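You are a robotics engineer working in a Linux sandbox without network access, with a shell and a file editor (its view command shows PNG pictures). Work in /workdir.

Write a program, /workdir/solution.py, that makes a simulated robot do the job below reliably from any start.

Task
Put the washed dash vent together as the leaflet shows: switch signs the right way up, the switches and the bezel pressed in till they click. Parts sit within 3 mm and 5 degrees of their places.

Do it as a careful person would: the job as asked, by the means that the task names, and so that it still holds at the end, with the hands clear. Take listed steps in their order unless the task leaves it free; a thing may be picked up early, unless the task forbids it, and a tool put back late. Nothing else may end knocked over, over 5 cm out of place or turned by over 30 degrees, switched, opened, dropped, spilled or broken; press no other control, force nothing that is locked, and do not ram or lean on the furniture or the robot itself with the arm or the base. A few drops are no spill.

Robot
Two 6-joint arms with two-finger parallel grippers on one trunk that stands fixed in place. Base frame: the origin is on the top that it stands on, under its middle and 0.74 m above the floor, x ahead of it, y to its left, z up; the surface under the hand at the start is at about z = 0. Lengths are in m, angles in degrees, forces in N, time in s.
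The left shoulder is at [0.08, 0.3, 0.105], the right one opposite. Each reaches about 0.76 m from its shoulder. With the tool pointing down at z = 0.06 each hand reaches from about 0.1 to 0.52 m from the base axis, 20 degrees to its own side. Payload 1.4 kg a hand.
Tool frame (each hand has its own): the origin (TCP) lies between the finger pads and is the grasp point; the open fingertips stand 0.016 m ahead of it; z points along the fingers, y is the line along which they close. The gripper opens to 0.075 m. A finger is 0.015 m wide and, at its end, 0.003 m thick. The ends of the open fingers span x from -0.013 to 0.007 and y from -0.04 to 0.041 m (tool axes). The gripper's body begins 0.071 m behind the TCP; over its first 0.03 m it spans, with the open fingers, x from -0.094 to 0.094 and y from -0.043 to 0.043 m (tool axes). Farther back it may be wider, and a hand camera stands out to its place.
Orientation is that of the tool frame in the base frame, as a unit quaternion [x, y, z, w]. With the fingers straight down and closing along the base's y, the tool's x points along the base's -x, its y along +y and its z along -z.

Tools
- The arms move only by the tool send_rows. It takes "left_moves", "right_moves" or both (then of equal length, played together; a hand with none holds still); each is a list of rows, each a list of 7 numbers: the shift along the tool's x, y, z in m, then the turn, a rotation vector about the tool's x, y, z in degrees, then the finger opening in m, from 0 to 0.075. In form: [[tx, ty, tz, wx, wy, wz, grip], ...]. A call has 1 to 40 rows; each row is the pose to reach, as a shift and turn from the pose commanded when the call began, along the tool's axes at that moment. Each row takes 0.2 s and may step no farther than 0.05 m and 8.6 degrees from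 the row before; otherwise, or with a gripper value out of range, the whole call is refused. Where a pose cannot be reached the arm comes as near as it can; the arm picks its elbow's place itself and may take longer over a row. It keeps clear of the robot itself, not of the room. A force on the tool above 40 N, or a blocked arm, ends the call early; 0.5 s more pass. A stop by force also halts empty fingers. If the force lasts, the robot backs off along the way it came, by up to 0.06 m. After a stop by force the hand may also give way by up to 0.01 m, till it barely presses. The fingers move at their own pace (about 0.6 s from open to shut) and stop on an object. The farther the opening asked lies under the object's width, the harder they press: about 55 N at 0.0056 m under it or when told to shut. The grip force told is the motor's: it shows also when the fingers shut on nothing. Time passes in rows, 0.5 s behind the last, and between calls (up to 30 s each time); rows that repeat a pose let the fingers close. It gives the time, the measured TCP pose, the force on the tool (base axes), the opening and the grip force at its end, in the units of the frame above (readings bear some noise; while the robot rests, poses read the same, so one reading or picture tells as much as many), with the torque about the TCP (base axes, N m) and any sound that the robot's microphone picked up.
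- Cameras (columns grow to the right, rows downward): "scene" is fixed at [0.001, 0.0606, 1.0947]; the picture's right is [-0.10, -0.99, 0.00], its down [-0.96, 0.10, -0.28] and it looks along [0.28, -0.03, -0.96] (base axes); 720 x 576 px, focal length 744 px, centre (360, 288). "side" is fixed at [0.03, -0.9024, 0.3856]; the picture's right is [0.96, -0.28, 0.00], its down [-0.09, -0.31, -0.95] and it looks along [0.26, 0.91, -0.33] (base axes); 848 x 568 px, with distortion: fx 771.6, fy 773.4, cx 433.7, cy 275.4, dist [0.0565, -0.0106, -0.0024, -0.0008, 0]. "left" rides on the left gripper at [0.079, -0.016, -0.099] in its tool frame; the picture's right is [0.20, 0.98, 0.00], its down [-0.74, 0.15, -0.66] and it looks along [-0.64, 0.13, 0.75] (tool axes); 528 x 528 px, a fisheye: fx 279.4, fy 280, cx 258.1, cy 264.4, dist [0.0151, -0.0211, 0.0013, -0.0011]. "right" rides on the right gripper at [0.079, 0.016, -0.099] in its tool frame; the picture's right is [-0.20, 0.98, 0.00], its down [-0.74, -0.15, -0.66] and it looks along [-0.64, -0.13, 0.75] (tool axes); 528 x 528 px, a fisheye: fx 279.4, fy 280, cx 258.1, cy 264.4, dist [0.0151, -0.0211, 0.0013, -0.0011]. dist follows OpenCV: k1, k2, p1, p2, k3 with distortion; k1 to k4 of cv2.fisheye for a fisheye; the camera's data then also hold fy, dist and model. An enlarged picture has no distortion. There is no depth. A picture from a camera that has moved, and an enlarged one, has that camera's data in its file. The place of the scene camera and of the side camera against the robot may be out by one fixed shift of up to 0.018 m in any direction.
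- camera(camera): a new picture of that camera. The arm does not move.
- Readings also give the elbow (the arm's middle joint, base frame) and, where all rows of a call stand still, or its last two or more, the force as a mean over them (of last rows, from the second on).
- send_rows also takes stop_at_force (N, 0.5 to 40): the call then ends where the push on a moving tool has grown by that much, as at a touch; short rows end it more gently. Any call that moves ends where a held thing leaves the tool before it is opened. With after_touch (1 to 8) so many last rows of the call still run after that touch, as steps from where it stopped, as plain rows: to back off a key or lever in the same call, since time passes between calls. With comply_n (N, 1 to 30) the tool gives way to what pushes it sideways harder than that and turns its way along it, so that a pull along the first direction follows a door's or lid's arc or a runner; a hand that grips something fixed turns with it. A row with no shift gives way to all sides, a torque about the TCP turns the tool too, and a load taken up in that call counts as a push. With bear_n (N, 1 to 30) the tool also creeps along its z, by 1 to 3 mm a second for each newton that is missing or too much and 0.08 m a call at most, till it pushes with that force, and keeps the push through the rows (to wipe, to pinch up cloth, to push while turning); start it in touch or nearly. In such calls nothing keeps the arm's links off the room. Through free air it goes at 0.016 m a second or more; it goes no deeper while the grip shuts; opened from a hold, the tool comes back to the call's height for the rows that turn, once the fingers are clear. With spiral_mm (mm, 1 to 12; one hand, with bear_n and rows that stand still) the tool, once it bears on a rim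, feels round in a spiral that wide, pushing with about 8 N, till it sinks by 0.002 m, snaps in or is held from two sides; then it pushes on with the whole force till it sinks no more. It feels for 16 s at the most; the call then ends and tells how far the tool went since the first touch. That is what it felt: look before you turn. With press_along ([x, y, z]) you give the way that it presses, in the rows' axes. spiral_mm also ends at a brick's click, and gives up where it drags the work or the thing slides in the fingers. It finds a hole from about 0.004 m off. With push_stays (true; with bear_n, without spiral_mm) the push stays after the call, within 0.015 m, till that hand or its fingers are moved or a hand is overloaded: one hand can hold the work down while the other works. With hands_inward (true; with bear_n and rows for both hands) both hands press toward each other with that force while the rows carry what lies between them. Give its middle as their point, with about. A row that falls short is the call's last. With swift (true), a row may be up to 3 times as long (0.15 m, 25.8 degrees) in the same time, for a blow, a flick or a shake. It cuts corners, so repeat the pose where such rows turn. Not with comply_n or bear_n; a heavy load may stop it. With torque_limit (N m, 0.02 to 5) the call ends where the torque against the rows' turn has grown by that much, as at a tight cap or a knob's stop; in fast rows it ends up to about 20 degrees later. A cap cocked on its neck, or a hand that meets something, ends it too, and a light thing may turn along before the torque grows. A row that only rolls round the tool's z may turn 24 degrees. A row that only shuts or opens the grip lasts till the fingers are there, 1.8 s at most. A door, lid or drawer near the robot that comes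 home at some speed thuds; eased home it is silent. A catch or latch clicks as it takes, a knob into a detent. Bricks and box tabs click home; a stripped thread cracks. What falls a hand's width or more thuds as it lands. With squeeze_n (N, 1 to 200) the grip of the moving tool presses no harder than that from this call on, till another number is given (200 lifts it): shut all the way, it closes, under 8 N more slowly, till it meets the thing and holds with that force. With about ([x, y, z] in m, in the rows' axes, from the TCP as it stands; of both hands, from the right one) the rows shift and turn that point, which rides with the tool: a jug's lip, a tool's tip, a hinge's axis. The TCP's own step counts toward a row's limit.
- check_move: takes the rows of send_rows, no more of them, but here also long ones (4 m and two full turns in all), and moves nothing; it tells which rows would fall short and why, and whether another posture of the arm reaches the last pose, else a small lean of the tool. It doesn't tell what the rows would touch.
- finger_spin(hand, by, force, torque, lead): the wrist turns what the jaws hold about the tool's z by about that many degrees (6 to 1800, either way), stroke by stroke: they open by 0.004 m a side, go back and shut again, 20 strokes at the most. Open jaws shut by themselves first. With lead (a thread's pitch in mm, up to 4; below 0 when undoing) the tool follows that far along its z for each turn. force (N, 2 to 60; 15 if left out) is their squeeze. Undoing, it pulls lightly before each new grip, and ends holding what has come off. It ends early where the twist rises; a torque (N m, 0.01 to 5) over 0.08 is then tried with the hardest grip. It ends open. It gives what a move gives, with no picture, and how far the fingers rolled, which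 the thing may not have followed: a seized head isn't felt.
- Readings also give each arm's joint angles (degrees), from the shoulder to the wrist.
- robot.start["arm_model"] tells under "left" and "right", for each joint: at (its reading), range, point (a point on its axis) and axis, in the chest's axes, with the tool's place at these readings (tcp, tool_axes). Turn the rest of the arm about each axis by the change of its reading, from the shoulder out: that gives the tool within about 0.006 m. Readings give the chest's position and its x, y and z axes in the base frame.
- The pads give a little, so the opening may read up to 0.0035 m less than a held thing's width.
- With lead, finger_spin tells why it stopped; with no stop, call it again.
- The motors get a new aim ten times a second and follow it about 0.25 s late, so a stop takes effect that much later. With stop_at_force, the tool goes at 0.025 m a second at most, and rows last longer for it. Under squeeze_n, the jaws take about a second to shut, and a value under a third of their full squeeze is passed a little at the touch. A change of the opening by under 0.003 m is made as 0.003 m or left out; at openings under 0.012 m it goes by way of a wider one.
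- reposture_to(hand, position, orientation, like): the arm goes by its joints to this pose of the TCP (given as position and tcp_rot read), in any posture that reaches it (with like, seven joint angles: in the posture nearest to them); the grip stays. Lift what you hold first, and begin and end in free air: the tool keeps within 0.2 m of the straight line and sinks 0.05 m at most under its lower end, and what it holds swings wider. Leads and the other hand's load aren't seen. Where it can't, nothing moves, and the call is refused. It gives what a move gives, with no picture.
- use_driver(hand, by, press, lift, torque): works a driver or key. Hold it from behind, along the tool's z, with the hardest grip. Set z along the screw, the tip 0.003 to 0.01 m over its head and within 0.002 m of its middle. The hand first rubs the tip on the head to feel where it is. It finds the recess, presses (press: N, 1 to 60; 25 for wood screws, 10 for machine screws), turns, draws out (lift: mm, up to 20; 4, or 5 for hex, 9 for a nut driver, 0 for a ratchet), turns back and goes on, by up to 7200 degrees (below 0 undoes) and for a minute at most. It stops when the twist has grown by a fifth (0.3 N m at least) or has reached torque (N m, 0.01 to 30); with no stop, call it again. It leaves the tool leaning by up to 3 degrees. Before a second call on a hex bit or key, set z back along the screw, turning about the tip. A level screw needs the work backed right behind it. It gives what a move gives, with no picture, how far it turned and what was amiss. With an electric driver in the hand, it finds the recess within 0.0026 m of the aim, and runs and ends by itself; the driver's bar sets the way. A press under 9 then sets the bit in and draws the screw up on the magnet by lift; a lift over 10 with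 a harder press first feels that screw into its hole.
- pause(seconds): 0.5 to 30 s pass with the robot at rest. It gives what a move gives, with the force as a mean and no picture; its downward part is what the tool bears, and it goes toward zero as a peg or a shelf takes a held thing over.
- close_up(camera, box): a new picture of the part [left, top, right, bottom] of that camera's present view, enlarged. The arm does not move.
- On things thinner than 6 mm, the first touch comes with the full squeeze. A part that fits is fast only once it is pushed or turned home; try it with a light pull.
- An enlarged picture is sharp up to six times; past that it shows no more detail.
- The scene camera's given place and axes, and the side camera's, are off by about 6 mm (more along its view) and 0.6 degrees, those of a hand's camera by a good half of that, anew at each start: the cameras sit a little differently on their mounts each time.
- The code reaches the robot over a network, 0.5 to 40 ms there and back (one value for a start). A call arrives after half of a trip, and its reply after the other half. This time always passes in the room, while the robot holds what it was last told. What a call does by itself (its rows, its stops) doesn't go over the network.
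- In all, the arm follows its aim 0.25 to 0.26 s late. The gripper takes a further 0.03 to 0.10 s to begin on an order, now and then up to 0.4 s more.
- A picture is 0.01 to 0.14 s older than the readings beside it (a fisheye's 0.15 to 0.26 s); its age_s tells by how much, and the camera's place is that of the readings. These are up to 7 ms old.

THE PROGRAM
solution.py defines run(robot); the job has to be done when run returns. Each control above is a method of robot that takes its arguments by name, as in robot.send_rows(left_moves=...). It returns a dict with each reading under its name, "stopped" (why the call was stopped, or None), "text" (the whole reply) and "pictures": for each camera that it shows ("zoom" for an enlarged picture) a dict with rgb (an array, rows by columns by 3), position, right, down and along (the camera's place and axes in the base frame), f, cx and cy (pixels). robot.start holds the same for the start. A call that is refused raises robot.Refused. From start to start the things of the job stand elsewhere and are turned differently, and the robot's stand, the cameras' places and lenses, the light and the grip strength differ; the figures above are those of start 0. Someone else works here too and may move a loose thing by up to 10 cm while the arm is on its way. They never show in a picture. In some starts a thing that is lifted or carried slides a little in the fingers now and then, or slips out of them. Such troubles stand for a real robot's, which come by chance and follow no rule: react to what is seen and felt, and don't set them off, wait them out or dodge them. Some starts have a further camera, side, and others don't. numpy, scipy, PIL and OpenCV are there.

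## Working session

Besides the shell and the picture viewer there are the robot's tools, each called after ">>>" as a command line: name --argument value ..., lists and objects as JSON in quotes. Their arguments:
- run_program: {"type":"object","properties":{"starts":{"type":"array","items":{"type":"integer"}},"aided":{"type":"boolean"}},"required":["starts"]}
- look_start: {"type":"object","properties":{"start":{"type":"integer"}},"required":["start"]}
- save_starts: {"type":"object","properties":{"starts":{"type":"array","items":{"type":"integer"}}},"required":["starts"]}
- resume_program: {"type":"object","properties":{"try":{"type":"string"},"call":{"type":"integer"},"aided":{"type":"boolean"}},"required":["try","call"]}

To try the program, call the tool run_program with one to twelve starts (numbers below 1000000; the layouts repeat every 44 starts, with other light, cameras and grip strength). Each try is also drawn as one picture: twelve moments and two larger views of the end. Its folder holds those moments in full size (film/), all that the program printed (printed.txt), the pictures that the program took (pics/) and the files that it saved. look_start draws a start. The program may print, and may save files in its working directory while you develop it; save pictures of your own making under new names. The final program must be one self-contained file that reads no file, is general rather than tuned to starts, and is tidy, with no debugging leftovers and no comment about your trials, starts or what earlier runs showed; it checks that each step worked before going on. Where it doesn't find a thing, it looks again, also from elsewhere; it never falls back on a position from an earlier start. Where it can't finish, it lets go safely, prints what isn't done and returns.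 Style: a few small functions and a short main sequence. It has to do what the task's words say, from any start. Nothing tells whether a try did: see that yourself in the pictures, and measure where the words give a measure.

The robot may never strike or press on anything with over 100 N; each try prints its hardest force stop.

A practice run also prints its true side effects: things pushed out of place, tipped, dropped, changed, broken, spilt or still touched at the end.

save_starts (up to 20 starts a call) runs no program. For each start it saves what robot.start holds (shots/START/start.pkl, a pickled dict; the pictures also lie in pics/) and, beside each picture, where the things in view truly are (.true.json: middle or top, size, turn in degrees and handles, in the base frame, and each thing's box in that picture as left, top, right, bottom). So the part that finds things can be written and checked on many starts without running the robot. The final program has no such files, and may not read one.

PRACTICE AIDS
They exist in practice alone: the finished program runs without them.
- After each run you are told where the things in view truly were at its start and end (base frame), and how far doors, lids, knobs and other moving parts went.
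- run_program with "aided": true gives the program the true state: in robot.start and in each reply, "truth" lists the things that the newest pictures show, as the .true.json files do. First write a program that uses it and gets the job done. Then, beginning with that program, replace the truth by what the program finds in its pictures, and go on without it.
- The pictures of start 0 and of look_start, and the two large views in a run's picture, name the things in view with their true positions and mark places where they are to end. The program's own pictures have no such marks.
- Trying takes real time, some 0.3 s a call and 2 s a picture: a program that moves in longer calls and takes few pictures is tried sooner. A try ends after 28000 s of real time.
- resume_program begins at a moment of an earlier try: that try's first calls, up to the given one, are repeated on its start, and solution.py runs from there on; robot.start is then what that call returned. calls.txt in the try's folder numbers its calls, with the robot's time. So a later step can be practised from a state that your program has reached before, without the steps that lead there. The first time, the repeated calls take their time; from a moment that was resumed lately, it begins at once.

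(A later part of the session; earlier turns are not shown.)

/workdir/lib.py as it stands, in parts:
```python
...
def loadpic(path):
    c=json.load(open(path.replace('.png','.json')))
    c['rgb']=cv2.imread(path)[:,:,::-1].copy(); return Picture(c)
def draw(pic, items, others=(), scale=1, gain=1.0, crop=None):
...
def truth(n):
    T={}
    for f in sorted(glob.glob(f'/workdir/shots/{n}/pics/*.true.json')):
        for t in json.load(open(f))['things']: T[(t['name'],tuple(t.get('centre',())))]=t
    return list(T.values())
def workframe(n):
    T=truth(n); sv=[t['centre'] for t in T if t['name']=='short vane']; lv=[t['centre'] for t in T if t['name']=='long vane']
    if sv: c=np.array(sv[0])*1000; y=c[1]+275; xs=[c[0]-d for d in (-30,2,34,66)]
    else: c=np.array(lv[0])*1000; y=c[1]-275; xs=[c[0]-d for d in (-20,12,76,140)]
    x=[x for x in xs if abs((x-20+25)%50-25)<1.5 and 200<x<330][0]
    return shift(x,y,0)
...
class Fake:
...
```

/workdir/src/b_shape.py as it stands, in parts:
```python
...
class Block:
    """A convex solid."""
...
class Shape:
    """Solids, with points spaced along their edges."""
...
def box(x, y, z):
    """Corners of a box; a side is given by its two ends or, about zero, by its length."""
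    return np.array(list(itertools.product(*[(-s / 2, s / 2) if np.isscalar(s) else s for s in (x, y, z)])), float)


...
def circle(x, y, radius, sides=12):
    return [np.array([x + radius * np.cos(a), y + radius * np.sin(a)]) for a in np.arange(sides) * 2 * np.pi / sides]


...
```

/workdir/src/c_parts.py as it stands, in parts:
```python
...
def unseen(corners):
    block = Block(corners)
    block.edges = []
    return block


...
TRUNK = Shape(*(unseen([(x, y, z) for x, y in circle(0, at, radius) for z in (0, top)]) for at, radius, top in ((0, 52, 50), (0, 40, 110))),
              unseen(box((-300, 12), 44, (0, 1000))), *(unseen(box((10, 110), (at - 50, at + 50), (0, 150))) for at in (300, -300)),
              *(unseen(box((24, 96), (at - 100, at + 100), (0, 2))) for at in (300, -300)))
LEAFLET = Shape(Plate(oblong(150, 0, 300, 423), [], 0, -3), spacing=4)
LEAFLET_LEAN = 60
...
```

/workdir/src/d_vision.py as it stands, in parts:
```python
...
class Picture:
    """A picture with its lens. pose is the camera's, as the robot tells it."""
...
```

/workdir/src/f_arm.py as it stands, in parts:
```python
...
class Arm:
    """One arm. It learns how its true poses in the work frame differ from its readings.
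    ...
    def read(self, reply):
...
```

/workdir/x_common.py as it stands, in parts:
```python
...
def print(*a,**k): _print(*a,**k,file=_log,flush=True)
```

```bash
cd /workdir && cat src/h_plan.py t22.py build.py
```

```text
# ---------------------------------------------------------------- choosing grips

SLACK = 6       # how far each finger stands off a part before it closes
SET_DOWN, HAND_OVER = 4.0, 4.0      # what those detours cost


def strain(arm, joints):
    """What a posture costs: more near the joints' ends and with the arm stretched."""
    room = arm.chain.room(joints)
    return np.where(room > 3, np.maximum(1.5 - room / 12, 0) ** 2 + np.maximum(2 - joints[..., 2] / 25, 0) ** 2, np.inf)


def levelled(tools):
    """The tools, turned about their pinch so that the fingers are side by side; and by how much."""
    tilts = np.degrees(np.arcsin(tools[:, 2, 1]))
    pinches = tools[:, :3, 3] + PINCH * tools[:, :3, 2]
    axes = rotation(unit(np.cross((0, 0, 1), tools[:, :3, 1])) * tilts[:, None]) @ tools[:, :3, :3]
    return pose(pinches - PINCH * axes[:, :, 2], axes), tilts


def stances(arm, ground, shape, frames, grips):
    """For parts at these poses, each with its grip: the cost, the tool's pose, and how high above it the way is free."""
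    tools, tilts = levelled(frames @ grips["pose"])
    costs = strain(arm, arm.solve(tools)) + (tilts / 12) ** 2 + 2.5 * (1 + tools[:, 2, 2]) + grips["price"]
    lifts = np.zeros(len(tools))
    for width in np.unique(grips["width"]):
        rows = np.flatnonzero(np.isfinite(costs) & (grips["width"] == width))
        for some in np.array_split(rows, len(rows) // 500 + 1):
            tips, body = (place(tools[some], points) for points in hand_points(round(width + 2 * SLACK)))
            rise, part = np.maximum(-ground.clearance(tips, 2), 0), place(frames[some], shape.corners)
            tools[some, 2, 3] += rise
            costs[some] += np.where((rise < 4.5) & (ground.clearance(body, 7) + rise > 7), rise / 4, np.inf)
            costs[some] += 1.5 * (ground.clearance(tips, 5) + rise < -3) + (ground.clearance(body, MARGIN) < MARGIN)
            lifts[some] = MARGIN + 4 - np.min([ground.clearance(points, MARGIN + 3) for points in (tips, body, part)]
                                              + [tips[..., 2].min(axis=1) - part[..., 2].max(axis=1)], axis=0)
    rows = np.flatnonzero(np.isfinite(costs))
    if len(rows):
        above = arm.solve(pose(np.outer(lifts[rows], (0, 0, 1))) @ tools[rows])
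        costs[rows] += np.where(arm_clear(arm, ground, arm.solve(tools[rows])), strain(arm, above) + lifts[rows] / 60, np.inf)
    return costs, tools, lifts


def efforts(arms, ground, shape, frames, grips):
    """What it costs to take up or put down a part: by arm, pose of the part, and grip."""
    axes = frames[:, None, 2, :3, None] * grips["pose"][None, :, :3, :3]
    stations, ways = np.nonzero((axes[..., 2].sum(axis=-1) < -0.5) & (abs(axes[..., 1].sum(axis=-1)) < 0.45))
    costs = np.full((2, len(frames), len(grips)), np.inf)
    for number, arm in enumerate(arms if len(ways) else ()):
        costs[number, stations, ways] = stances(arm, ground, shape, frames[stations], grips[ways])[0]
    return costs


def free_spots(arms, ground, size):
    """A few places where the table is bare, within good reach of both arms or of one."""
    grid = np.array([(x, y, 0.0) for x in range(-200, 200, 15) for y in range(-540, 541, 15)])
    grid = grid[(ground.clearance(grid[:, None], size) >= 0) & (place(inv(arms[0].base), grid)[:, 0] > 90)]
    off = [abs(norm(grid - place(arm.stand(), arm.chain.points[0] * (1, 1, 0)), axis=1) - 300) for arm in arms]
    spots = []
    for costs in (np.maximum(*off), np.maximum(*off), *(one + 0.1 * two for one, two in (off, off[::-1]))):
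        spots += [spot for spot in grid[np.argsort(costs)] if all(norm(spot - other) > 70 for other in spots)][:1]
    return spots


def table_poses(arms, ground, kind):
    """Poses in which a part can be put down for a new grip."""
    size = int(norm(kind.shape.corners[:, :2], axis=1).max()) + 18
    rests = kind.rests if kind.name.endswith("switch") else kind.rests[:1]
    if kind.name.endswith("vane"):
        rests = rests @ kind.twins
    return np.array([shift(*spot) @ turn(z=yaw) @ rest for spot in free_spots(arms, ground, size)
                     for yaw in range(0, 360, 20) for rest in rests]).reshape(-1, 4, 4)


@functools.cache
def swept_hand(width):
    """The solids that a hand sweeps as it comes up to a part and closes on it."""
    wide = width + 2 * SLACK
    swept = [np.vstack(pair) for pair in zip(fingers(width), fingers(wide))] + hand_body(wide)
    return [Block(np.vstack([corners, corners - (0, 0, 60)])) for corners in swept]


def hands_fit(one, two):
    """Whether two hands can hold a part at once by these grips."""
    for first, second in ((one, two), (two, one)):
        tips, body = (place(inv(first["pose"]) @ second["pose"], points) for points in hand_points(round(second["width"] + 2 * SLACK)))
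        for number, block in enumerate(swept_hand(first["width"])):
            if block.depth(tips).max() > (-4 if number < 4 else -10) or block.depth(body).max() > -10:
                return False
    return True


def air_efforts(arms, ground, grips):
    """Poses of a part in the air between the arms, and what they cost by arm, pose and grip."""
    middle = place(arms[0].stand(), (290, 0, 190))
    frames = pose(middle, Rotation.random(400, random_state=1).as_matrix())
    costs = np.full((2, len(frames), len(grips)), np.inf)
    for number, arm in enumerate(arms):
        tools = frames[:, None] @ grips["pose"]
        rows = (tools[..., 1, 2] * np.sign(arm.chain.points[0, 1]) < -0.25) & (tools[..., 2, 2] < 0.2) & (tools[..., 0, 2] > -0.3)
        joints = arm.solve(tools[rows])
        clear = arm_clear(arm, ground, joints) & (ground.clearance(place(tools[rows], np.vstack(hand_body(40))), 50) > 30)
        behind = strain(arm, arm.solve(tools[rows] @ shift(z=-90)))
        costs[number][rows] = np.where(clear, strain(arm, joints) + behind + np.maximum(tools[rows][:, 2, 2] + 0.5, 0), np.inf)
    return frames, costs + grips["price"]


class Step:
    """Which arm is to hold a part by which grip, and what comes next: "seat", "table" or "hand" at a pose."""

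    def __init__(self, arm, grip, action, frame, next_grip=None):
        self.arm, self.grip, self.action, self.frame, self.next_grip = arm, grip, action, frame, next_grip


def plan(arms, ground, part, grips, starts, goals):
    """The first step of the cheapest way to one of the goal poses; starts is the cost of each arm's first grip."""
    direct = efforts(arms, ground, part.shape, goals, grips) + np.where(grips["seats"], 0, np.inf)
    ahead = direct.min(axis=1)
    if (starts + ahead).min() < starts.min() + ahead.min() + SET_DOWN:
        side, way = np.unravel_index((starts + ahead).argmin(), starts.shape)
        return Step(arms[side], grips[way], "seat", goals[direct[side, :, way].argmin()])
    spots = table_poses(arms, ground, part.kind)
    table, (places, air) = efforts(arms, ground, part.shape, spots, grips), air_efforts(arms, ground, grips)
    meet = np.array([(air[0, :, way, None] + air[1]).min(axis=0) for way in range(len(grips))])
    meet[np.isfinite(meet) & ~fitting_pairs(part.kind, grips, np.isfinite(meet))] = np.inf
    for _ in range(4):
        by_table = table + (table + ahead[:, None]).min(axis=(0, 2))[:, None] + SET_DOWN
        by_hand = np.array([meet + ahead[1], meet.T + ahead[0]]) + HAND_OVER
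        options = np.array([direct.min(axis=1), by_table.min(axis=1, initial=np.inf), by_hand.min(axis=2)])
        ahead = options.min(axis=0)
    action, side, way = np.unravel_index((options + starts).argmin(), options.shape)
    note("plan", part.kind.name, "cost %.1f" % (options + starts).min(), "first %.1f" % starts[side, way])
    if np.isinf(options[action, side, way] + starts[side, way]):
        raise Setback(f"no grip gets the {part.kind.name} to its place")
    if action == 0:
        return Step(arms[side], grips[way], "seat", goals[direct[side, :, way].argmin()])
    if action == 1:
        return Step(arms[side], grips[way], "table", spots[by_table[side, :, way].argmin()])
    taken = by_hand[side, way].argmin()
    return Step(arms[side], grips[way], "hand", places[(air[side, :, way] + air[1 - side, :, taken]).argmin()], grips[taken])


def fitting_pairs(kind, grips, wanted):
    """For the wanted pairs of grips, whether two hands can use them at once."""
    fits = np.zeros(wanted.shape, bool)
    known = kind.__dict__.setdefault("pairs", {})
    for one, two in zip(*np.nonzero(np.triu(wanted | wanted.T))):
        if (one, two) not in known or two >= len(kind.grips):
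            known[one, two] = hands_fit(grips[one], grips[two])
        fits[one, two] = fits[two, one] = known[one, two]
    return fits
from lib import *
import lib
def true_parts(n):
    W=workframe(n); out=[]
    for t in truth(n):
        if 'centre' not in t or t['name'] not in KINDS: continue
        k=KINDS[t['name']]; c=place(inv(W),np.array(t['centre'])*1000); tilt=t['tilt']
        yaw=t['yaw']+(90 if 'switch' in k.name or k is FRONT else 0)
        if k is THUMBWHEEL and tilt not in(62,): tilt=0
        T=turn(z=yaw)@turn(x=tilt if tilt<90 or k is not SLIDER else 83); cs=k.shape.corners; mid=(cs.max(0)+cs.min(0))/2
        F=shift(*c)@T@shift(*-mid); low=place(F,cs)[:,2].min()
        if low<1.5: F=shift(z=-low)@F
        out.append(Part(k,F))
    return out
def leaflet(n):
    p=Picture(Fake(n).start['pictures']['scene']); F=find_work(p).frame
    f=search_edges(p,LEAFLET,[F@shift(260,y,2)@turn(z=a)@turn(y=-60) for y in (-30,90) for a in range(-16,17,4)],60,spread(50,80,50,10,5,10),scale=2,tries=6)
    P=inv(F)@f.frame; return shift(*P[:2,3])@turn(z=heading(P))
def seats(k):
    if k is SHORT: return [shift(0,y,80) for y in (86,48,-48,-86)]
    if k is SLIDER: return [shift(0,y,80)@turn(z=90) for y in (67,-67)]
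    if k is LONG: return [shift(x,y,80)@turn(z=90) for y in (67,-67) for x in (23,-23)]
    if k is THUMBWHEEL: return [shift(0,y,66) for y in (131,-131)]
    if k is FRONT: return [shift(z=76)]
    return [shift({HAZARD_SWITCH:27,DEMISTER_SWITCH:0,LOCK_SWITCH:-27}[k],0,84)]
if __name__=='__main__':
  for n in map(int,sys.argv[1:]):
    r=Fake(n); arms=[Arm(r,s) for s in ('left','right')]; W=workframe(n)
    for a in arms: a.base=inv(W); a.joints=PARKED.copy(); a.aim=PARKED.copy()
    parts=true_parts(n); fixed=[(HOUSING,np.eye(4)),(RACKS,np.eye(4)),(Shape(unseen(box(116,340,(0,7))),unseen(box(50,(147,168),(0,27))),unseen(box(50,(-168,-147),(0,27)))),np.eye(4)),(WALL,np.eye(4)),(TRUNK,inv(W)),(LEAFLET_STAND,leaflet(n))]
    out='%2d '%n; t0=time.time()
    for k in (SHORT,SLIDER,LONG,THUMBWHEEL,HAZARD_SWITCH,DEMISTER_SWITCH,LOCK_SWITCH,FRONT):
        for part,seat in zip([p for p in parts if p.kind is k],seats(k)):
            g=Ground(fixed+[(p.shape,p.frame) for p in parts if p is not part]); s=k.name[:2]+':'; holder=None
            try:
                for it in range(6):
                    if holder is None: starts=efforts(arms,g,k.shape,part.frame[None],k.grips)[:,0]
                    st=plan(arms,g,part,k.grips,starts,seat@k.twins)
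                    if holder is None:
                        c,T,l=stances(st.arm,g,k.shape,part.frame[None],np.array([st.grip])); s+='%s%.0f'%(st.arm.side[0].upper(),c[0])
                        st.arm.grip=st.arm.opening=st.grip['width']+12
                        q=st.arm.solve(shift(z=l[0])@T[0]); route(st.arm,arms[1-arms.index(st.arm)],Ground(fixed+[(p.shape,p.frame) for p in parts]),q)
                    if st.action=='seat': s+='>%.0f'%stances(st.arm,g,k.shape,st.frame[None],np.array([st.grip]))[0][0]; break
                    if st.action=='table': s+='t'; part.frame=st.frame; holder=None
                    else:
                        s+='h'; holder=1-arms.index(st.arm); starts=np.full((2,len(k.grips)),np.inf); starts[holder,[i for i,x in enumerate(k.grips) if x==st.next_grip][0]]=0
            except Setback as e: s+='!!'+str(e)[:22]
            part.frame=shift(z=-37 if k is SHORT else -12 if 'vane' in k.name else -4)@seat; out+=s+' '
    print(out,'%.0fs'%(time.time()-t0),flush=True)
import sys,glob
parts=[f for f in sorted(glob.glob('/workdir/src/*.py'))]
txt='\n'.join(open(f).read().rstrip('\n')+'\n' for f in parts)
for extra in sys.argv[1:]: txt+='\n\n'+open(extra).read()
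open('/workdir/solution.py','w').write(txt)
print(len(txt.splitlines()),'lines')
```

```bash
cd /workdir && cat lib.py x_common.py x_v3.py mont.py
```

```text
import glob, json, os, pickle, sys, time
for _f in sorted(glob.glob('/workdir/src/*.py')):
    exec(compile(open(_f).read(), _f, 'exec'))
from mont import mont
np.set_printoptions(precision=2, suppress=True, linewidth=170)
def loadpic(path):
    c=json.load(open(path.replace('.png','.json')))
    c['rgb']=cv2.imread(path)[:,:,::-1].copy(); return Picture(c)
def draw(pic, items, others=(), scale=1, gain=1.0, crop=None):
    im=cv2.resize(np.clip(pic.rgb[:,:,::-1]*float(gain),0,255).astype(np.uint8),None,fx=scale,fy=scale,interpolation=cv2.INTER_CUBIC)
    cols=[(0,255,0),(255,0,255),(0,255,255),(255,255,0),(0,0,255)]
    for k,(shape,frame) in enumerate(items):
        seen,px,n=pic.edges_of(shape,frame,others,most=3000)
        for u in (px+0.5)*scale-0.5:
            cv2.circle(im,(int(round(u[0]*16)),int(round(u[1]*16))),8,cols[k%5],-1,cv2.LINE_AA,4)
    if crop: im=im[int(crop[1]*scale):int(crop[3]*scale),int(crop[0]*scale):int(crop[2]*scale)]
    return im
def calib(make, par, free, views, spread=(30,30,30,5,5,5), rounds=3, verbose=True):
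    """views: list of [picture, frame, others]; make(par)->Shape. Optimises poses and the free parameters."""
    from scipy.spatial import cKDTree
    par=dict(par)
    for rd in range(rounds):
        shape=make(par); shapes=[make({**par,k:par[k]+0.05}) for k in free]
        H=np.eye(len(free))*1e-2; b=np.zeros(len(free)); sup=[]
        for v in views:
            pic,frame,others=v
            f=fit_edges(pic,shape,frame,np.diag(np.square(spread)*1.),others,(4,2,2)); v[1]=frame=f.frame; sup.append(f.support)
            seen,px,n=pic.edges_of(shape,frame,others,most=3000)
            off,st=pic.crossings(px,n,4); w0=(2.0 if rd<rounds-2 else 1.0)
            vo=st*np.exp(-.5*(off/w0)**2); be=np.arange(len(vo)),vo.argmax(1); w=vo[be]; e=off[be]
            P=shape.points[seen]
            Jp=np.array([((pic.project(place(frame@twist(0.01*s),P))-px)*n).sum(1) for s in np.eye(6)]).T/0.01
            Jg=[]
            for s2 in shapes:
                feat=lambda s,i=slice(None): np.c_[s.points[i],3*np.abs(s.along[i]),3*(s.one[i]+s.two[i])]
                _,j=cKDTree(feat(s2)).query(feat(shape,seen))
                d=s2.points[j]-P; d-=(d*s2.along[j]).sum(1)[:,None]*s2.along[j]
                d[norm(d,axis=1)>0.2]=0
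                Jg.append(((pic.project(place(frame,P+d))-px)*n).sum(1)/0.05)
            Jg=np.array(Jg).T
            A=Jp.T@(Jp*w[:,None])+np.diag(1/np.square(spread)); B=Jp.T@(Jg*w[:,None])
            H+=Jg.T@(Jg*w[:,None])-B.T@np.linalg.solve(A,B); b+=Jg.T@(w*e)-B.T@np.linalg.solve(A,Jp.T@(w*e))
        d=np.linalg.solve(H,b)
        for k,x in zip(free,d): par[k]+=x
    if verbose:
        print('support',np.round(sup,2)); print(', '.join('%s=%.2f(%.2f)'%(k,par[k],s) for k,s in zip(free,np.sqrt(np.diag(inv(H))))))
    return par
def plot(series, w=420, h=260, title=''):
    """series: list of (x,y) arrays"""
    im=np.full((h,w,3),255,np.uint8); X=np.concatenate([np.ravel(s[0]) for s in series]); Y=np.concatenate([np.ravel(s[1]) for s in series])
    x0,x1,y0,y1=X.min(),X.max()+1e-9,Y.min(),Y.max()+1e-9; cols=[(200,0,0),(0,0,220),(0,150,0),(150,0,150),(0,150,200),(100,100,100)]
    f=lambda x,y:(int(35+(x-x0)/(x1-x0)*(w-45)),int(h-20-(y-y0)/(y1-y0)*(h-40)))
    for t in np.linspace(0,1,5):
        cv2.line(im,f(x0,y0+t*(y1-y0)),f(x1,y0+t*(y1-y0)),(220,220,220)); cv2.putText(im,'%.2f'%(y0+t*(y1-y0)),(0,f(x0,y0+t*(y1-y0))[1]),0,0.33,(0,0,0))
        cv2.line(im,f(x0+t*(x1-x0),y0),f(x0+t*(x1-x0),y1),(220,220,220)); cv2.putText(im,'%.2f'%(x0+t*(x1-x0)),(f(x0+t*(x1-x0),y0)[0]-20,h-5),0,0.33,(0,0,0))
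    for k,(x,y) in enumerate(series):
        p=[f(a,b) for a,b in zip(x,y)]; cv2.polylines(im,[np.array(p)],False,cols[k%6],1,cv2.LINE_AA)
        for u in p: cv2.circle(im,u,2,cols[k%6],-1)
    cv2.putText(im,title,(60,12),0,0.4,(0,0,0)); return im
def truth(n):
    T={}
    for f in sorted(glob.glob(f'/workdir/shots/{n}/pics/*.true.json')):
        for t in json.load(open(f))['things']: T[(t['name'],tuple(t.get('centre',())))]=t
    return list(T.values())
def workframe(n):
    T=truth(n); sv=[t['centre'] for t in T if t['name']=='short vane']; lv=[t['centre'] for t in T if t['name']=='long vane']
    if sv: c=np.array(sv[0])*1000; y=c[1]+275; xs=[c[0]-d for d in (-30,2,34,66)]
    else: c=np.array(lv[0])*1000; y=c[1]-275; xs=[c[0]-d for d in (-20,12,76,140)]
    x=[x for x in xs if abs((x-20+25)%50-25)<1.5 and 200<x<330][0]
    return shift(x,y,0)
def rect(pic,F,a,b,res=0.2,gain=1.5,grid=10):
    """picture on the plane z=0 of frame F (in camera frame); a,b ranges along x,y"""
    A,B=np.meshgrid(np.arange(*a,res),np.arange(*b,res)); u=pic.project(place(F,np.dstack([A,B,0*A]))).astype(np.float32)
    im=np.clip(cv2.remap(pic.rgb[:,:,::-1].copy(),u[...,0],u[...,1],cv2.INTER_CUBIC)*gain,0,255).astype(np.uint8); o=im.copy()
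    for t in range(-400,400,grid):
        k=int(round((t-a[0])/res))
        if 0<=k<im.shape[1]: o[:,k]=(0,0,255) if t==0 else (255,150,0); cv2.putText(im,str(t),(k-12,28),0,.35,(0,160,0))
        k=int(round((t-b[0])/res))
        if 0<=k<im.shape[0]: o[k]=(0,0,255) if t==0 else (255,150,0); cv2.putText(im,str(t),(0,k),0,.35,(0,160,0))
    return cv2.addWeighted(im,0.7,o,0.3,0)
def find_work(pic):
    guesses=[inv(pic.pose)@shift(x,y,0) for x in (220,300) for y in range(-200,201,80)]
    return search_edges(pic,FIXTURES,guesses,0.065*pic.focal[0],spread(100,100,15,1,1,3),scale=2,tries=6)
def loose(n): return [t for t in truth(n) if 'centre' in t and t['name'] not in('short vane','long vane','vent bezel')]
def note(*a): pass
KINDS={'short vane':SHORT,'long vane':LONG,'slider vane':SLIDER,'vent thumbwheel':THUMBWHEEL,'hazard switch':HAZARD_SWITCH,'demister switch':DEMISTER_SWITCH,'lock switch':LOCK_SWITCH,'vent bezel':FRONT}
class Fake:
    def __init__(s,n): s.start=pickle.load(open(f'/workdir/shots/{n}/start.pkl','rb'))
import pickle, os, time
np.set_printoptions(precision=2, suppress=True, linewidth=170)
START=int(os.getcwd().split('start')[-1].split('_')[0])
def pointing(x,y,z,yaw): return shift(x,y,z)@turn(z=yaw)@turn(y=180)
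def grasp(at,flip,pitch): return shift(*at)@turn(z=flip)@turn(y=180)@turn(y=pitch)@shift(z=-PINCH)
def find_work(pic):
    guesses=[inv(pic.pose)@shift(x,y,0) for x in (220,300) for y in range(-200,201,80)]
    return search_edges(pic,FIXTURES,guesses,0.065*pic.focal[0],spread(100,100,15,1,1,3),scale=2,tries=6)
def locate(arm):
    pic=arm.look(); below=shift(*arm.tool()[:2,3]); D=arm.doubt_at(np.eye(4)); Db=arm.doubt_at(below); g=inv(arm.eye())
    yaw=np.sqrt(Db[5,5]); gs=[g@below@turn(z=a*yaw)@inv(below) for a in ((-1.6,-.8,0,.8,1.6) if yaw>1 else (0,))]
    f=search_edges(pic,FIXTURES,gs,max(8,6*np.sqrt(Db[0,0]+Db[1,1])),4*D+spread(1,1,1,.05,.05,.05),scale=2,tries=3 if yaw>1 else 1)
    before=arm.tool()
    if f.support>0.5: arm.learn(f)
    print('locate %.2f'%f.support,f.count,gap(before,arm.tool()),'sd',np.sqrt(np.diag(Db)))
def setup(robot):
    pic=Picture(robot.start['pictures']['scene']); W=pic.pose@find_work(pic).frame; W=shift(*W[:2,3])@turn(z=heading(W))
    arms={s:Arm(robot,s) for s in ('left','right')}
    for a in arms.values(): a.base=inv(W)
    return arms
def sight(arm,shape,frame,doubt,reach=40,others=(),pic=None,scale=2):
    pic=pic or arm.look(place(frame,shape.corners*1.25)); e=inv(arm.eye())
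    f=search_edges(pic,shape,[e@frame],reach,doubt+4*arm.doubt_at(frame),[(s,e@w) for s,w in others],scale=scale,tries=3)
    return arm.eye()@f.frame,f.support
def held(arm,shape,inhand,goal,tag=''):
    T=arm.tool()@inhand; pic=arm.look(place(goal,box(120,70,(-20,20))))
    f=search_edges(pic,shape,[inv(arm.mount)@inhand],8,spread(1,.5,1,1,.5,.7),scale=2,tries=1)
    h=fit_edges(pic,HOUSING,inv(arm.eye()),4*arm.doubt_at(np.eye(4))+spread(.5,.5,.5,.05,.05,.05),[(shape,f.frame)],(12,6,3,2))
    b=arm.tool()
    if h.support>.5: arm.learn(h)
    rel=gap(goal,inv(h.frame)@f.frame)
    print('  %-8s'%tag,'part %.2f house %.2f'%(f.support,h.support),'rel',rel,'slid',gap(inhand,arm.mount@f.frame),'F',arm.force,'dz %.1f'%(arm.tool()[2,3]-arm.tool_at(arm.aim)[2,3]),'learn',gap(b,arm.tool())[:3])
    return arm.mount@f.frame,rel
_log=open('log.txt','w'); _print=print
def print(*a,**k): _print(*a,**k,file=_log,flush=True)
def run(robot):
    rng=np.random.default_rng(START)
    arms=setup(robot); R,L=arms['right'],arms['left']
    q=L.joints.copy(); q[0]=-80; L.travel([q])
    R.grip=40; R.travel([R.solve(pointing(0,-250,140,0))]); print('mount',R.find_mount(),R.mount[:3,3]); locate(R)
    x,y=2,-48
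    P=shift(x,-275,27)@turn(z=90); G=shift(0,y,80)     # G: tabs resting on the top
    g=grasp((0,0,-5.5),0,-15)
    R.grip=20; R.travel([R.solve(shift(z=100)@P@g)]); R.glide(shift(z=30)@P@g,15); locate(R)
    P,s=sight(R,SHORT_VANE,P,spread(1,1,.5,3,.5,.5)); P=shift(*P[:3,3])@turn(z=90)
    R.settle(shift(z=25)@P@g); print(R.glide(P@g),gap(P@g,R.tool())); R.set_grip(0)
    in0=inv(R.tool())@P; R.glide(shift(z=25)@P@g); R.glide(shift(z=100)@P@g,20)
    R.travel([R.solve(shift(z=45)@G@g)]); locate(R)
    for n in range(18):
        mode=n%3; off=twist((0,rng.normal(0,.8),0,0,0,rng.normal(0,.3)))
        at=lambda y,z,w=0: G@off@shift(0,y,z)@turn(z=w)@inv(inhand)
        inhand=in0; R.settle(at(0,22)); print('mode',mode)
        inhand,rel=held(R,SHORT_VANE,in0,G,'hover')
        for k in range(4):
            R.glide(at(0,1),4); inhand,rel=held(R,SHORT_VANE,in0,G,'near')
            if rel[2]<5: break
            R.glide(at(0,17),4)
        if mode==0:
            ps=[]
            for a in (0,1.5,3,4,2.5,1,-.5,-2,-3,-4,-2.5,-1,.5): ps+=[at(a,2),at(a,-9),at(a,-9)]
            R.send([R.solve(p) for p in ps]); inhand,rel=held(R,SHORT_VANE,in0,G,'RESULT0')
        if mode==1:
            R.glide(at(0,0),4)
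            T=R.chain.forward(R.aim)[0]; d=T[:3,:3].T@[0,0,-1]
            R.reply=robot.send_rows(right_moves=[[0,0,0,0,0,0,0]]*3,bear_n=5,spiral_mm=3,press_along=[float(v) for v in d]); R.read(R.reply); R.aim=R.joints.copy()
            print(R.reply['stopped'],R.reply['text'].split('left_position')[0],R.reply['text'].split('chest axes')[1][60:]); inhand,rel=held(R,SHORT_VANE,in0,G,'RESULT1')
        if mode==2:
            R.glide(at(0,0),4); R.set_grip(12); T=R.tool()
            P,s=sight(R,SHORT_VANE,G,spread(1,2,2,3,2,1),10); print('  free %.2f'%s,gap(G,P))
            ps=[at(a,0) for a in (2,4,5.5,7,8.5,10,6,0,-4,-5.5,-7,-8.5,-10,-5,0)]
            R.send([R.solve(p) for p in ps])
            pic=R.look(place(G,box(120,70,(-40,0))))
            (P1,s1),(P2,s2)=[sight(R,SHORT_VANE,F,spread(1,2,1,3,1,1),10,[(HOUSING,np.eye(4))],pic) for F in (G,shift(0,y,42.5))]
            print('  RESULT2 top %.2f'%s1,gap(G,P1),'seat %.2f'%s2,gap(G,P2)); P=P1 if s1>s2 else shift(0,y,42.5)
            R.glide(P@g,4); R.set_grip(0); in0=inv(R.tool())@P; in0=inv(g)@shift(*gap(inv(g),in0)[:3]*(1,0,1)); print('  opening',R.opening)
        T=R.tool(); R.glide(shift(z=at(0,22)[2,3]-T[2,3])@T,5)
import sys, cv2, numpy as np
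def mont(files, out, cols, scale=1.0, labels=None):
    ims=[cv2.imread(f) if isinstance(f,str) else f for f in files]
    ims=[cv2.resize(i,None,fx=scale,fy=scale,interpolation=cv2.INTER_AREA if scale<1 else cv2.INTER_CUBIC) for i in ims]
    h=max(i.shape[0] for i in ims); w=max(i.shape[1] for i in ims)
    rows=(len(ims)+cols-1)//cols
    M=np.zeros((rows*h,cols*w,3),np.uint8)
    for k,i in enumerate(ims):
        r,c=divmod(k,cols)
        M[r*h:r*h+i.shape[0],c*w:c*w+i.shape[1]]=i
        lab=labels[k] if labels else (files[k][-24:] if isinstance(files[k],str) else str(k))
        cv2.putText(M,lab,(c*w+3,r*h+14),cv2.FONT_HERSHEY_SIMPLEX,0.45,(0,255,255),1)
    cv2.imwrite(out,M)
if __name__=='__main__':
    mont(sys.argv[4:],sys.argv[1],int(sys.argv[2]),float(sys.argv[3]))
```

View /workdir/start0/pics/000_scene.png

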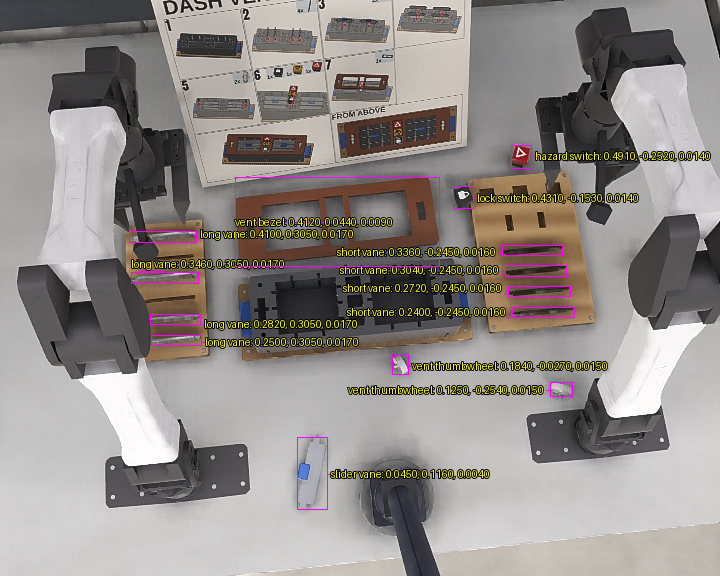

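```bash
cd /workdir && python3 -c "
from lib import *
for t in truth(0): print({k:v for k,v in t.items() if k!='box'})
"; ls runs | tail -20; ls v | head -80
```

```text
{'name': 'short vane', 'centre': [0.24, -0.245, 0.016], 'size': [0.09, 0.004, 0.023], 'yaw': -90.0, 'tilt': 0, 'foot_top_z': [0.004, 0.027]}
{'name': 'short vane', 'centre': [0.272, -0.245, 0.016], 'size': [0.09, 0.004, 0.023], 'yaw': -90.0, 'tilt': 0, 'foot_top_z': [0.004, 0.027]}
{'name': 'short vane', 'centre': [0.304, -0.245, 0.016], 'size': [0.09, 0.004, 0.023], 'yaw': -90.0, 'tilt': 0, 'foot_top_z': [0.004, 0.027]}
{'name': 'short vane', 'centre': [0.336, -0.245, 0.016], 'size': [0.09, 0.004, 0.023], 'yaw': -90.0, 'tilt': 0, 'foot_top_z': [0.004, 0.027]}
{'name': 'long vane', 'centre': [0.25, 0.305, 0.017], 'size': [0.098, 0.004, 0.025], 'yaw': -90.0, 'tilt': 0, 'foot_top_z': [0.004, 0.029]}
{'name': 'long vane', 'centre': [0.282, 0.305, 0.017], 'size': [0.098, 0.004, 0.025], 'yaw': -90.0, 'tilt': 0, 'foot_top_z': [0.004, 0.029]}
{'name': 'long vane', 'centre': [0.346, 0.305, 0.017], 'size': [0.098, 0.004, 0.025], 'yaw': -90.0, 'tilt': 0, 'foot_top_z': [0.004, 0.029]}
{'name': 'long vane', 'centre': [0.41, 0.305, 0.017], 'size': [0.098, 0.004, 0.025], 'yaw': -90.0, 'tilt': 0, 'foot_top_z': [0.004, 0.029]}
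{'name': 'slider vane', 'centre': [0.045, 0.116, 0.004], 'size': [0.098, 0.008, 0.032], 'yaw': 163.0, 'tilt': 83, 'foot_top_z': [-0.002, 0.01]}
{'name': 'slider vane', 'centre': [0.512, 0.361, 0.004], 'size': [0.098, 0.008, 0.032], 'yaw': -80.0, 'tilt': 83, 'foot_top_z': [-0.002, 0.01]}
{'name': 'vent thumbwheel', 'centre': [0.184, -0.027, 0.015], 'size': [0.019, 0.03, 0.03], 'yaw': -65.0, 'tilt': 0, 'foot_top_z': [0.0, 0.03]}
{'name': 'vent thumbwheel', 'centre': [0.125, -0.254, 0.015], 'size': [0.019, 0.03, 0.03], 'yaw': -21.0, 'tilt': 0, 'foot_top_z': [0.0, 0.03]}
{'name': 'hazard switch', 'centre': [0.491, -0.252, 0.014], 'size': [0.026, 0.024, 0.028], 'yaw': 159.0, 'tilt': 0, 'foot_top_z': [0.0, 0.028]}
{'name': 'demister switch', 'centre': [0.302, -0.417, 0.014], 'size': [0.026, 0.024, 0.028], 'yaw': 41.0, 'tilt': 0, 'foot_top_z': [0.0, 0.028]}
{'name': 'lock switch', 'centre': [0.431, -0.153, 0.014], 'size': [0.026, 0.024, 0.028], 'yaw': -171.0, 'tilt': 0, 'foot_top_z': [0.0, 0.028]}
{'name': 'vent bezel', 'centre': [0.412, 0.044, 0.009], 'size': [0.302, 0.11, 0.017], 'yaw': -89.0, 'tilt': 0, 'foot_top_z': [0.0, 0.017]}
007_start8
008_start0
009_start17
010_start0
011_start0
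011_start17
011_start8
012_start0
012_start8
014_start0
015_start12
015_start14
015_start16
015_start19
015_start2
015_start20
015_start21
015_start30
015_start31
015_start8
a.png
b.png
c.png
carve.npz
```

```bash
cd /workdir && cat > t23.py <<'E'
from t22 import *
n=0
r=Fake(n); arms=[Arm(r,s) for s in ('left','right')]; W=workframe(n)
for a in arms: a.base=inv(W); a.joints=PARKED.copy(); a.aim=PARKED.copy()
print(arms[1].chain.points, arms[1].chain.limits, arms[1].chain.tool)
p=Picture(r.start['pictures']['side'])
im=draw(p,[(Shape(*[Block(s.corners) for s in TRUNK.solids]),inv(p.pose))],scale=2)
cv2.imwrite('v/a.png',im)
p=loadpic('runs/015_start8/pics/004_scene.png')
im=draw(p,[(Shape(*[Block(s.corners) for s in TRUNK.solids]),inv(p.pose))],scale=2)
cv2.imwrite('v/b.png',im)
E
python3 t23.py
```

```text
[[  60.1  -300.1    64.1 ]
 [  80.1  -300.1   105.  ]
 [  80.07 -300.1   369.01]
 [  20.04 -300.1   614.04]
 [  20.02 -300.1   688.08]
 [  20.02 -300.1   688.08]] [[-148.  173.]
 [ -88.  118.]
 [   2.  175.]
 [ -88.   88.]
 [   2.  178.]
 [-118.  118.]] [[   1.      0.      0.     64.09]
 [  -0.     -0.      1.   -133.84]
 [   0.     -1.     -0.    688.04]
 [   0.      0.      0.      1.  ]]
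```

View /workdir/v/a.png

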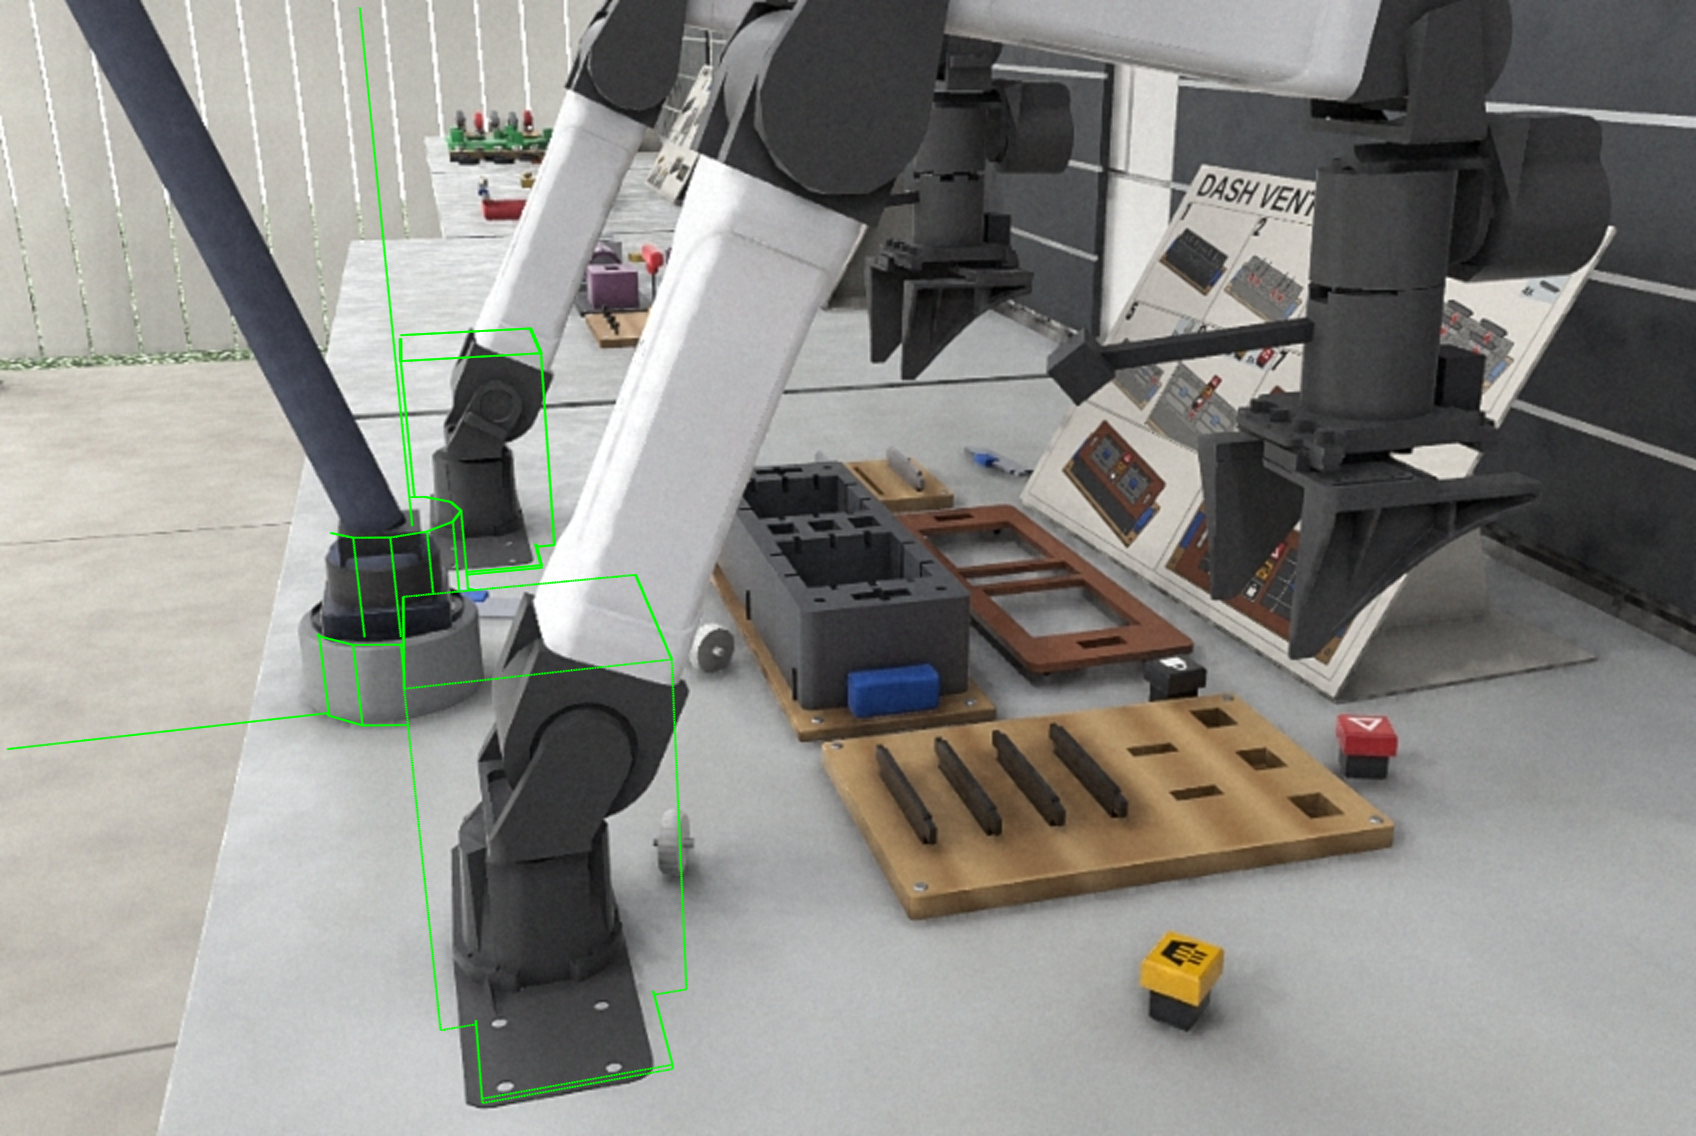

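```bash
cd /workdir && python3 - <<'E'
s=open('src/c_parts.py').read()
a=s.index('TRUNK = '); b=s.index('LEAFLET = ')
s=s[:a]+'''TRUNK = Shape(*(unseen([(x, y, z) for x, y in circle(*ring) for z in (0, top)])
                for *ring, top in ((0, 0, 52, 50), (0, 0, 40, 110), (60, 300, 40, 150), (60, -300, 40, 150))),
              unseen(box((-300, 12), 44, (0, 1000))), *(unseen(box((24, 96), (y - 100, y + 100), (0, 2))) for y in (300, -300)))
'''+s[b:]
open('src/c_parts.py','w').write(s)
E
(timeout 570 python3 t22.py $(seq 0 33) > plan_all.txt 2>&1 &) ; python3 mont.py v/a.png 3 0.8 runs/015_start{8,14,20,21,12,30,31,19,2}/pics/004_scene.png
```

```text
(no output)
```

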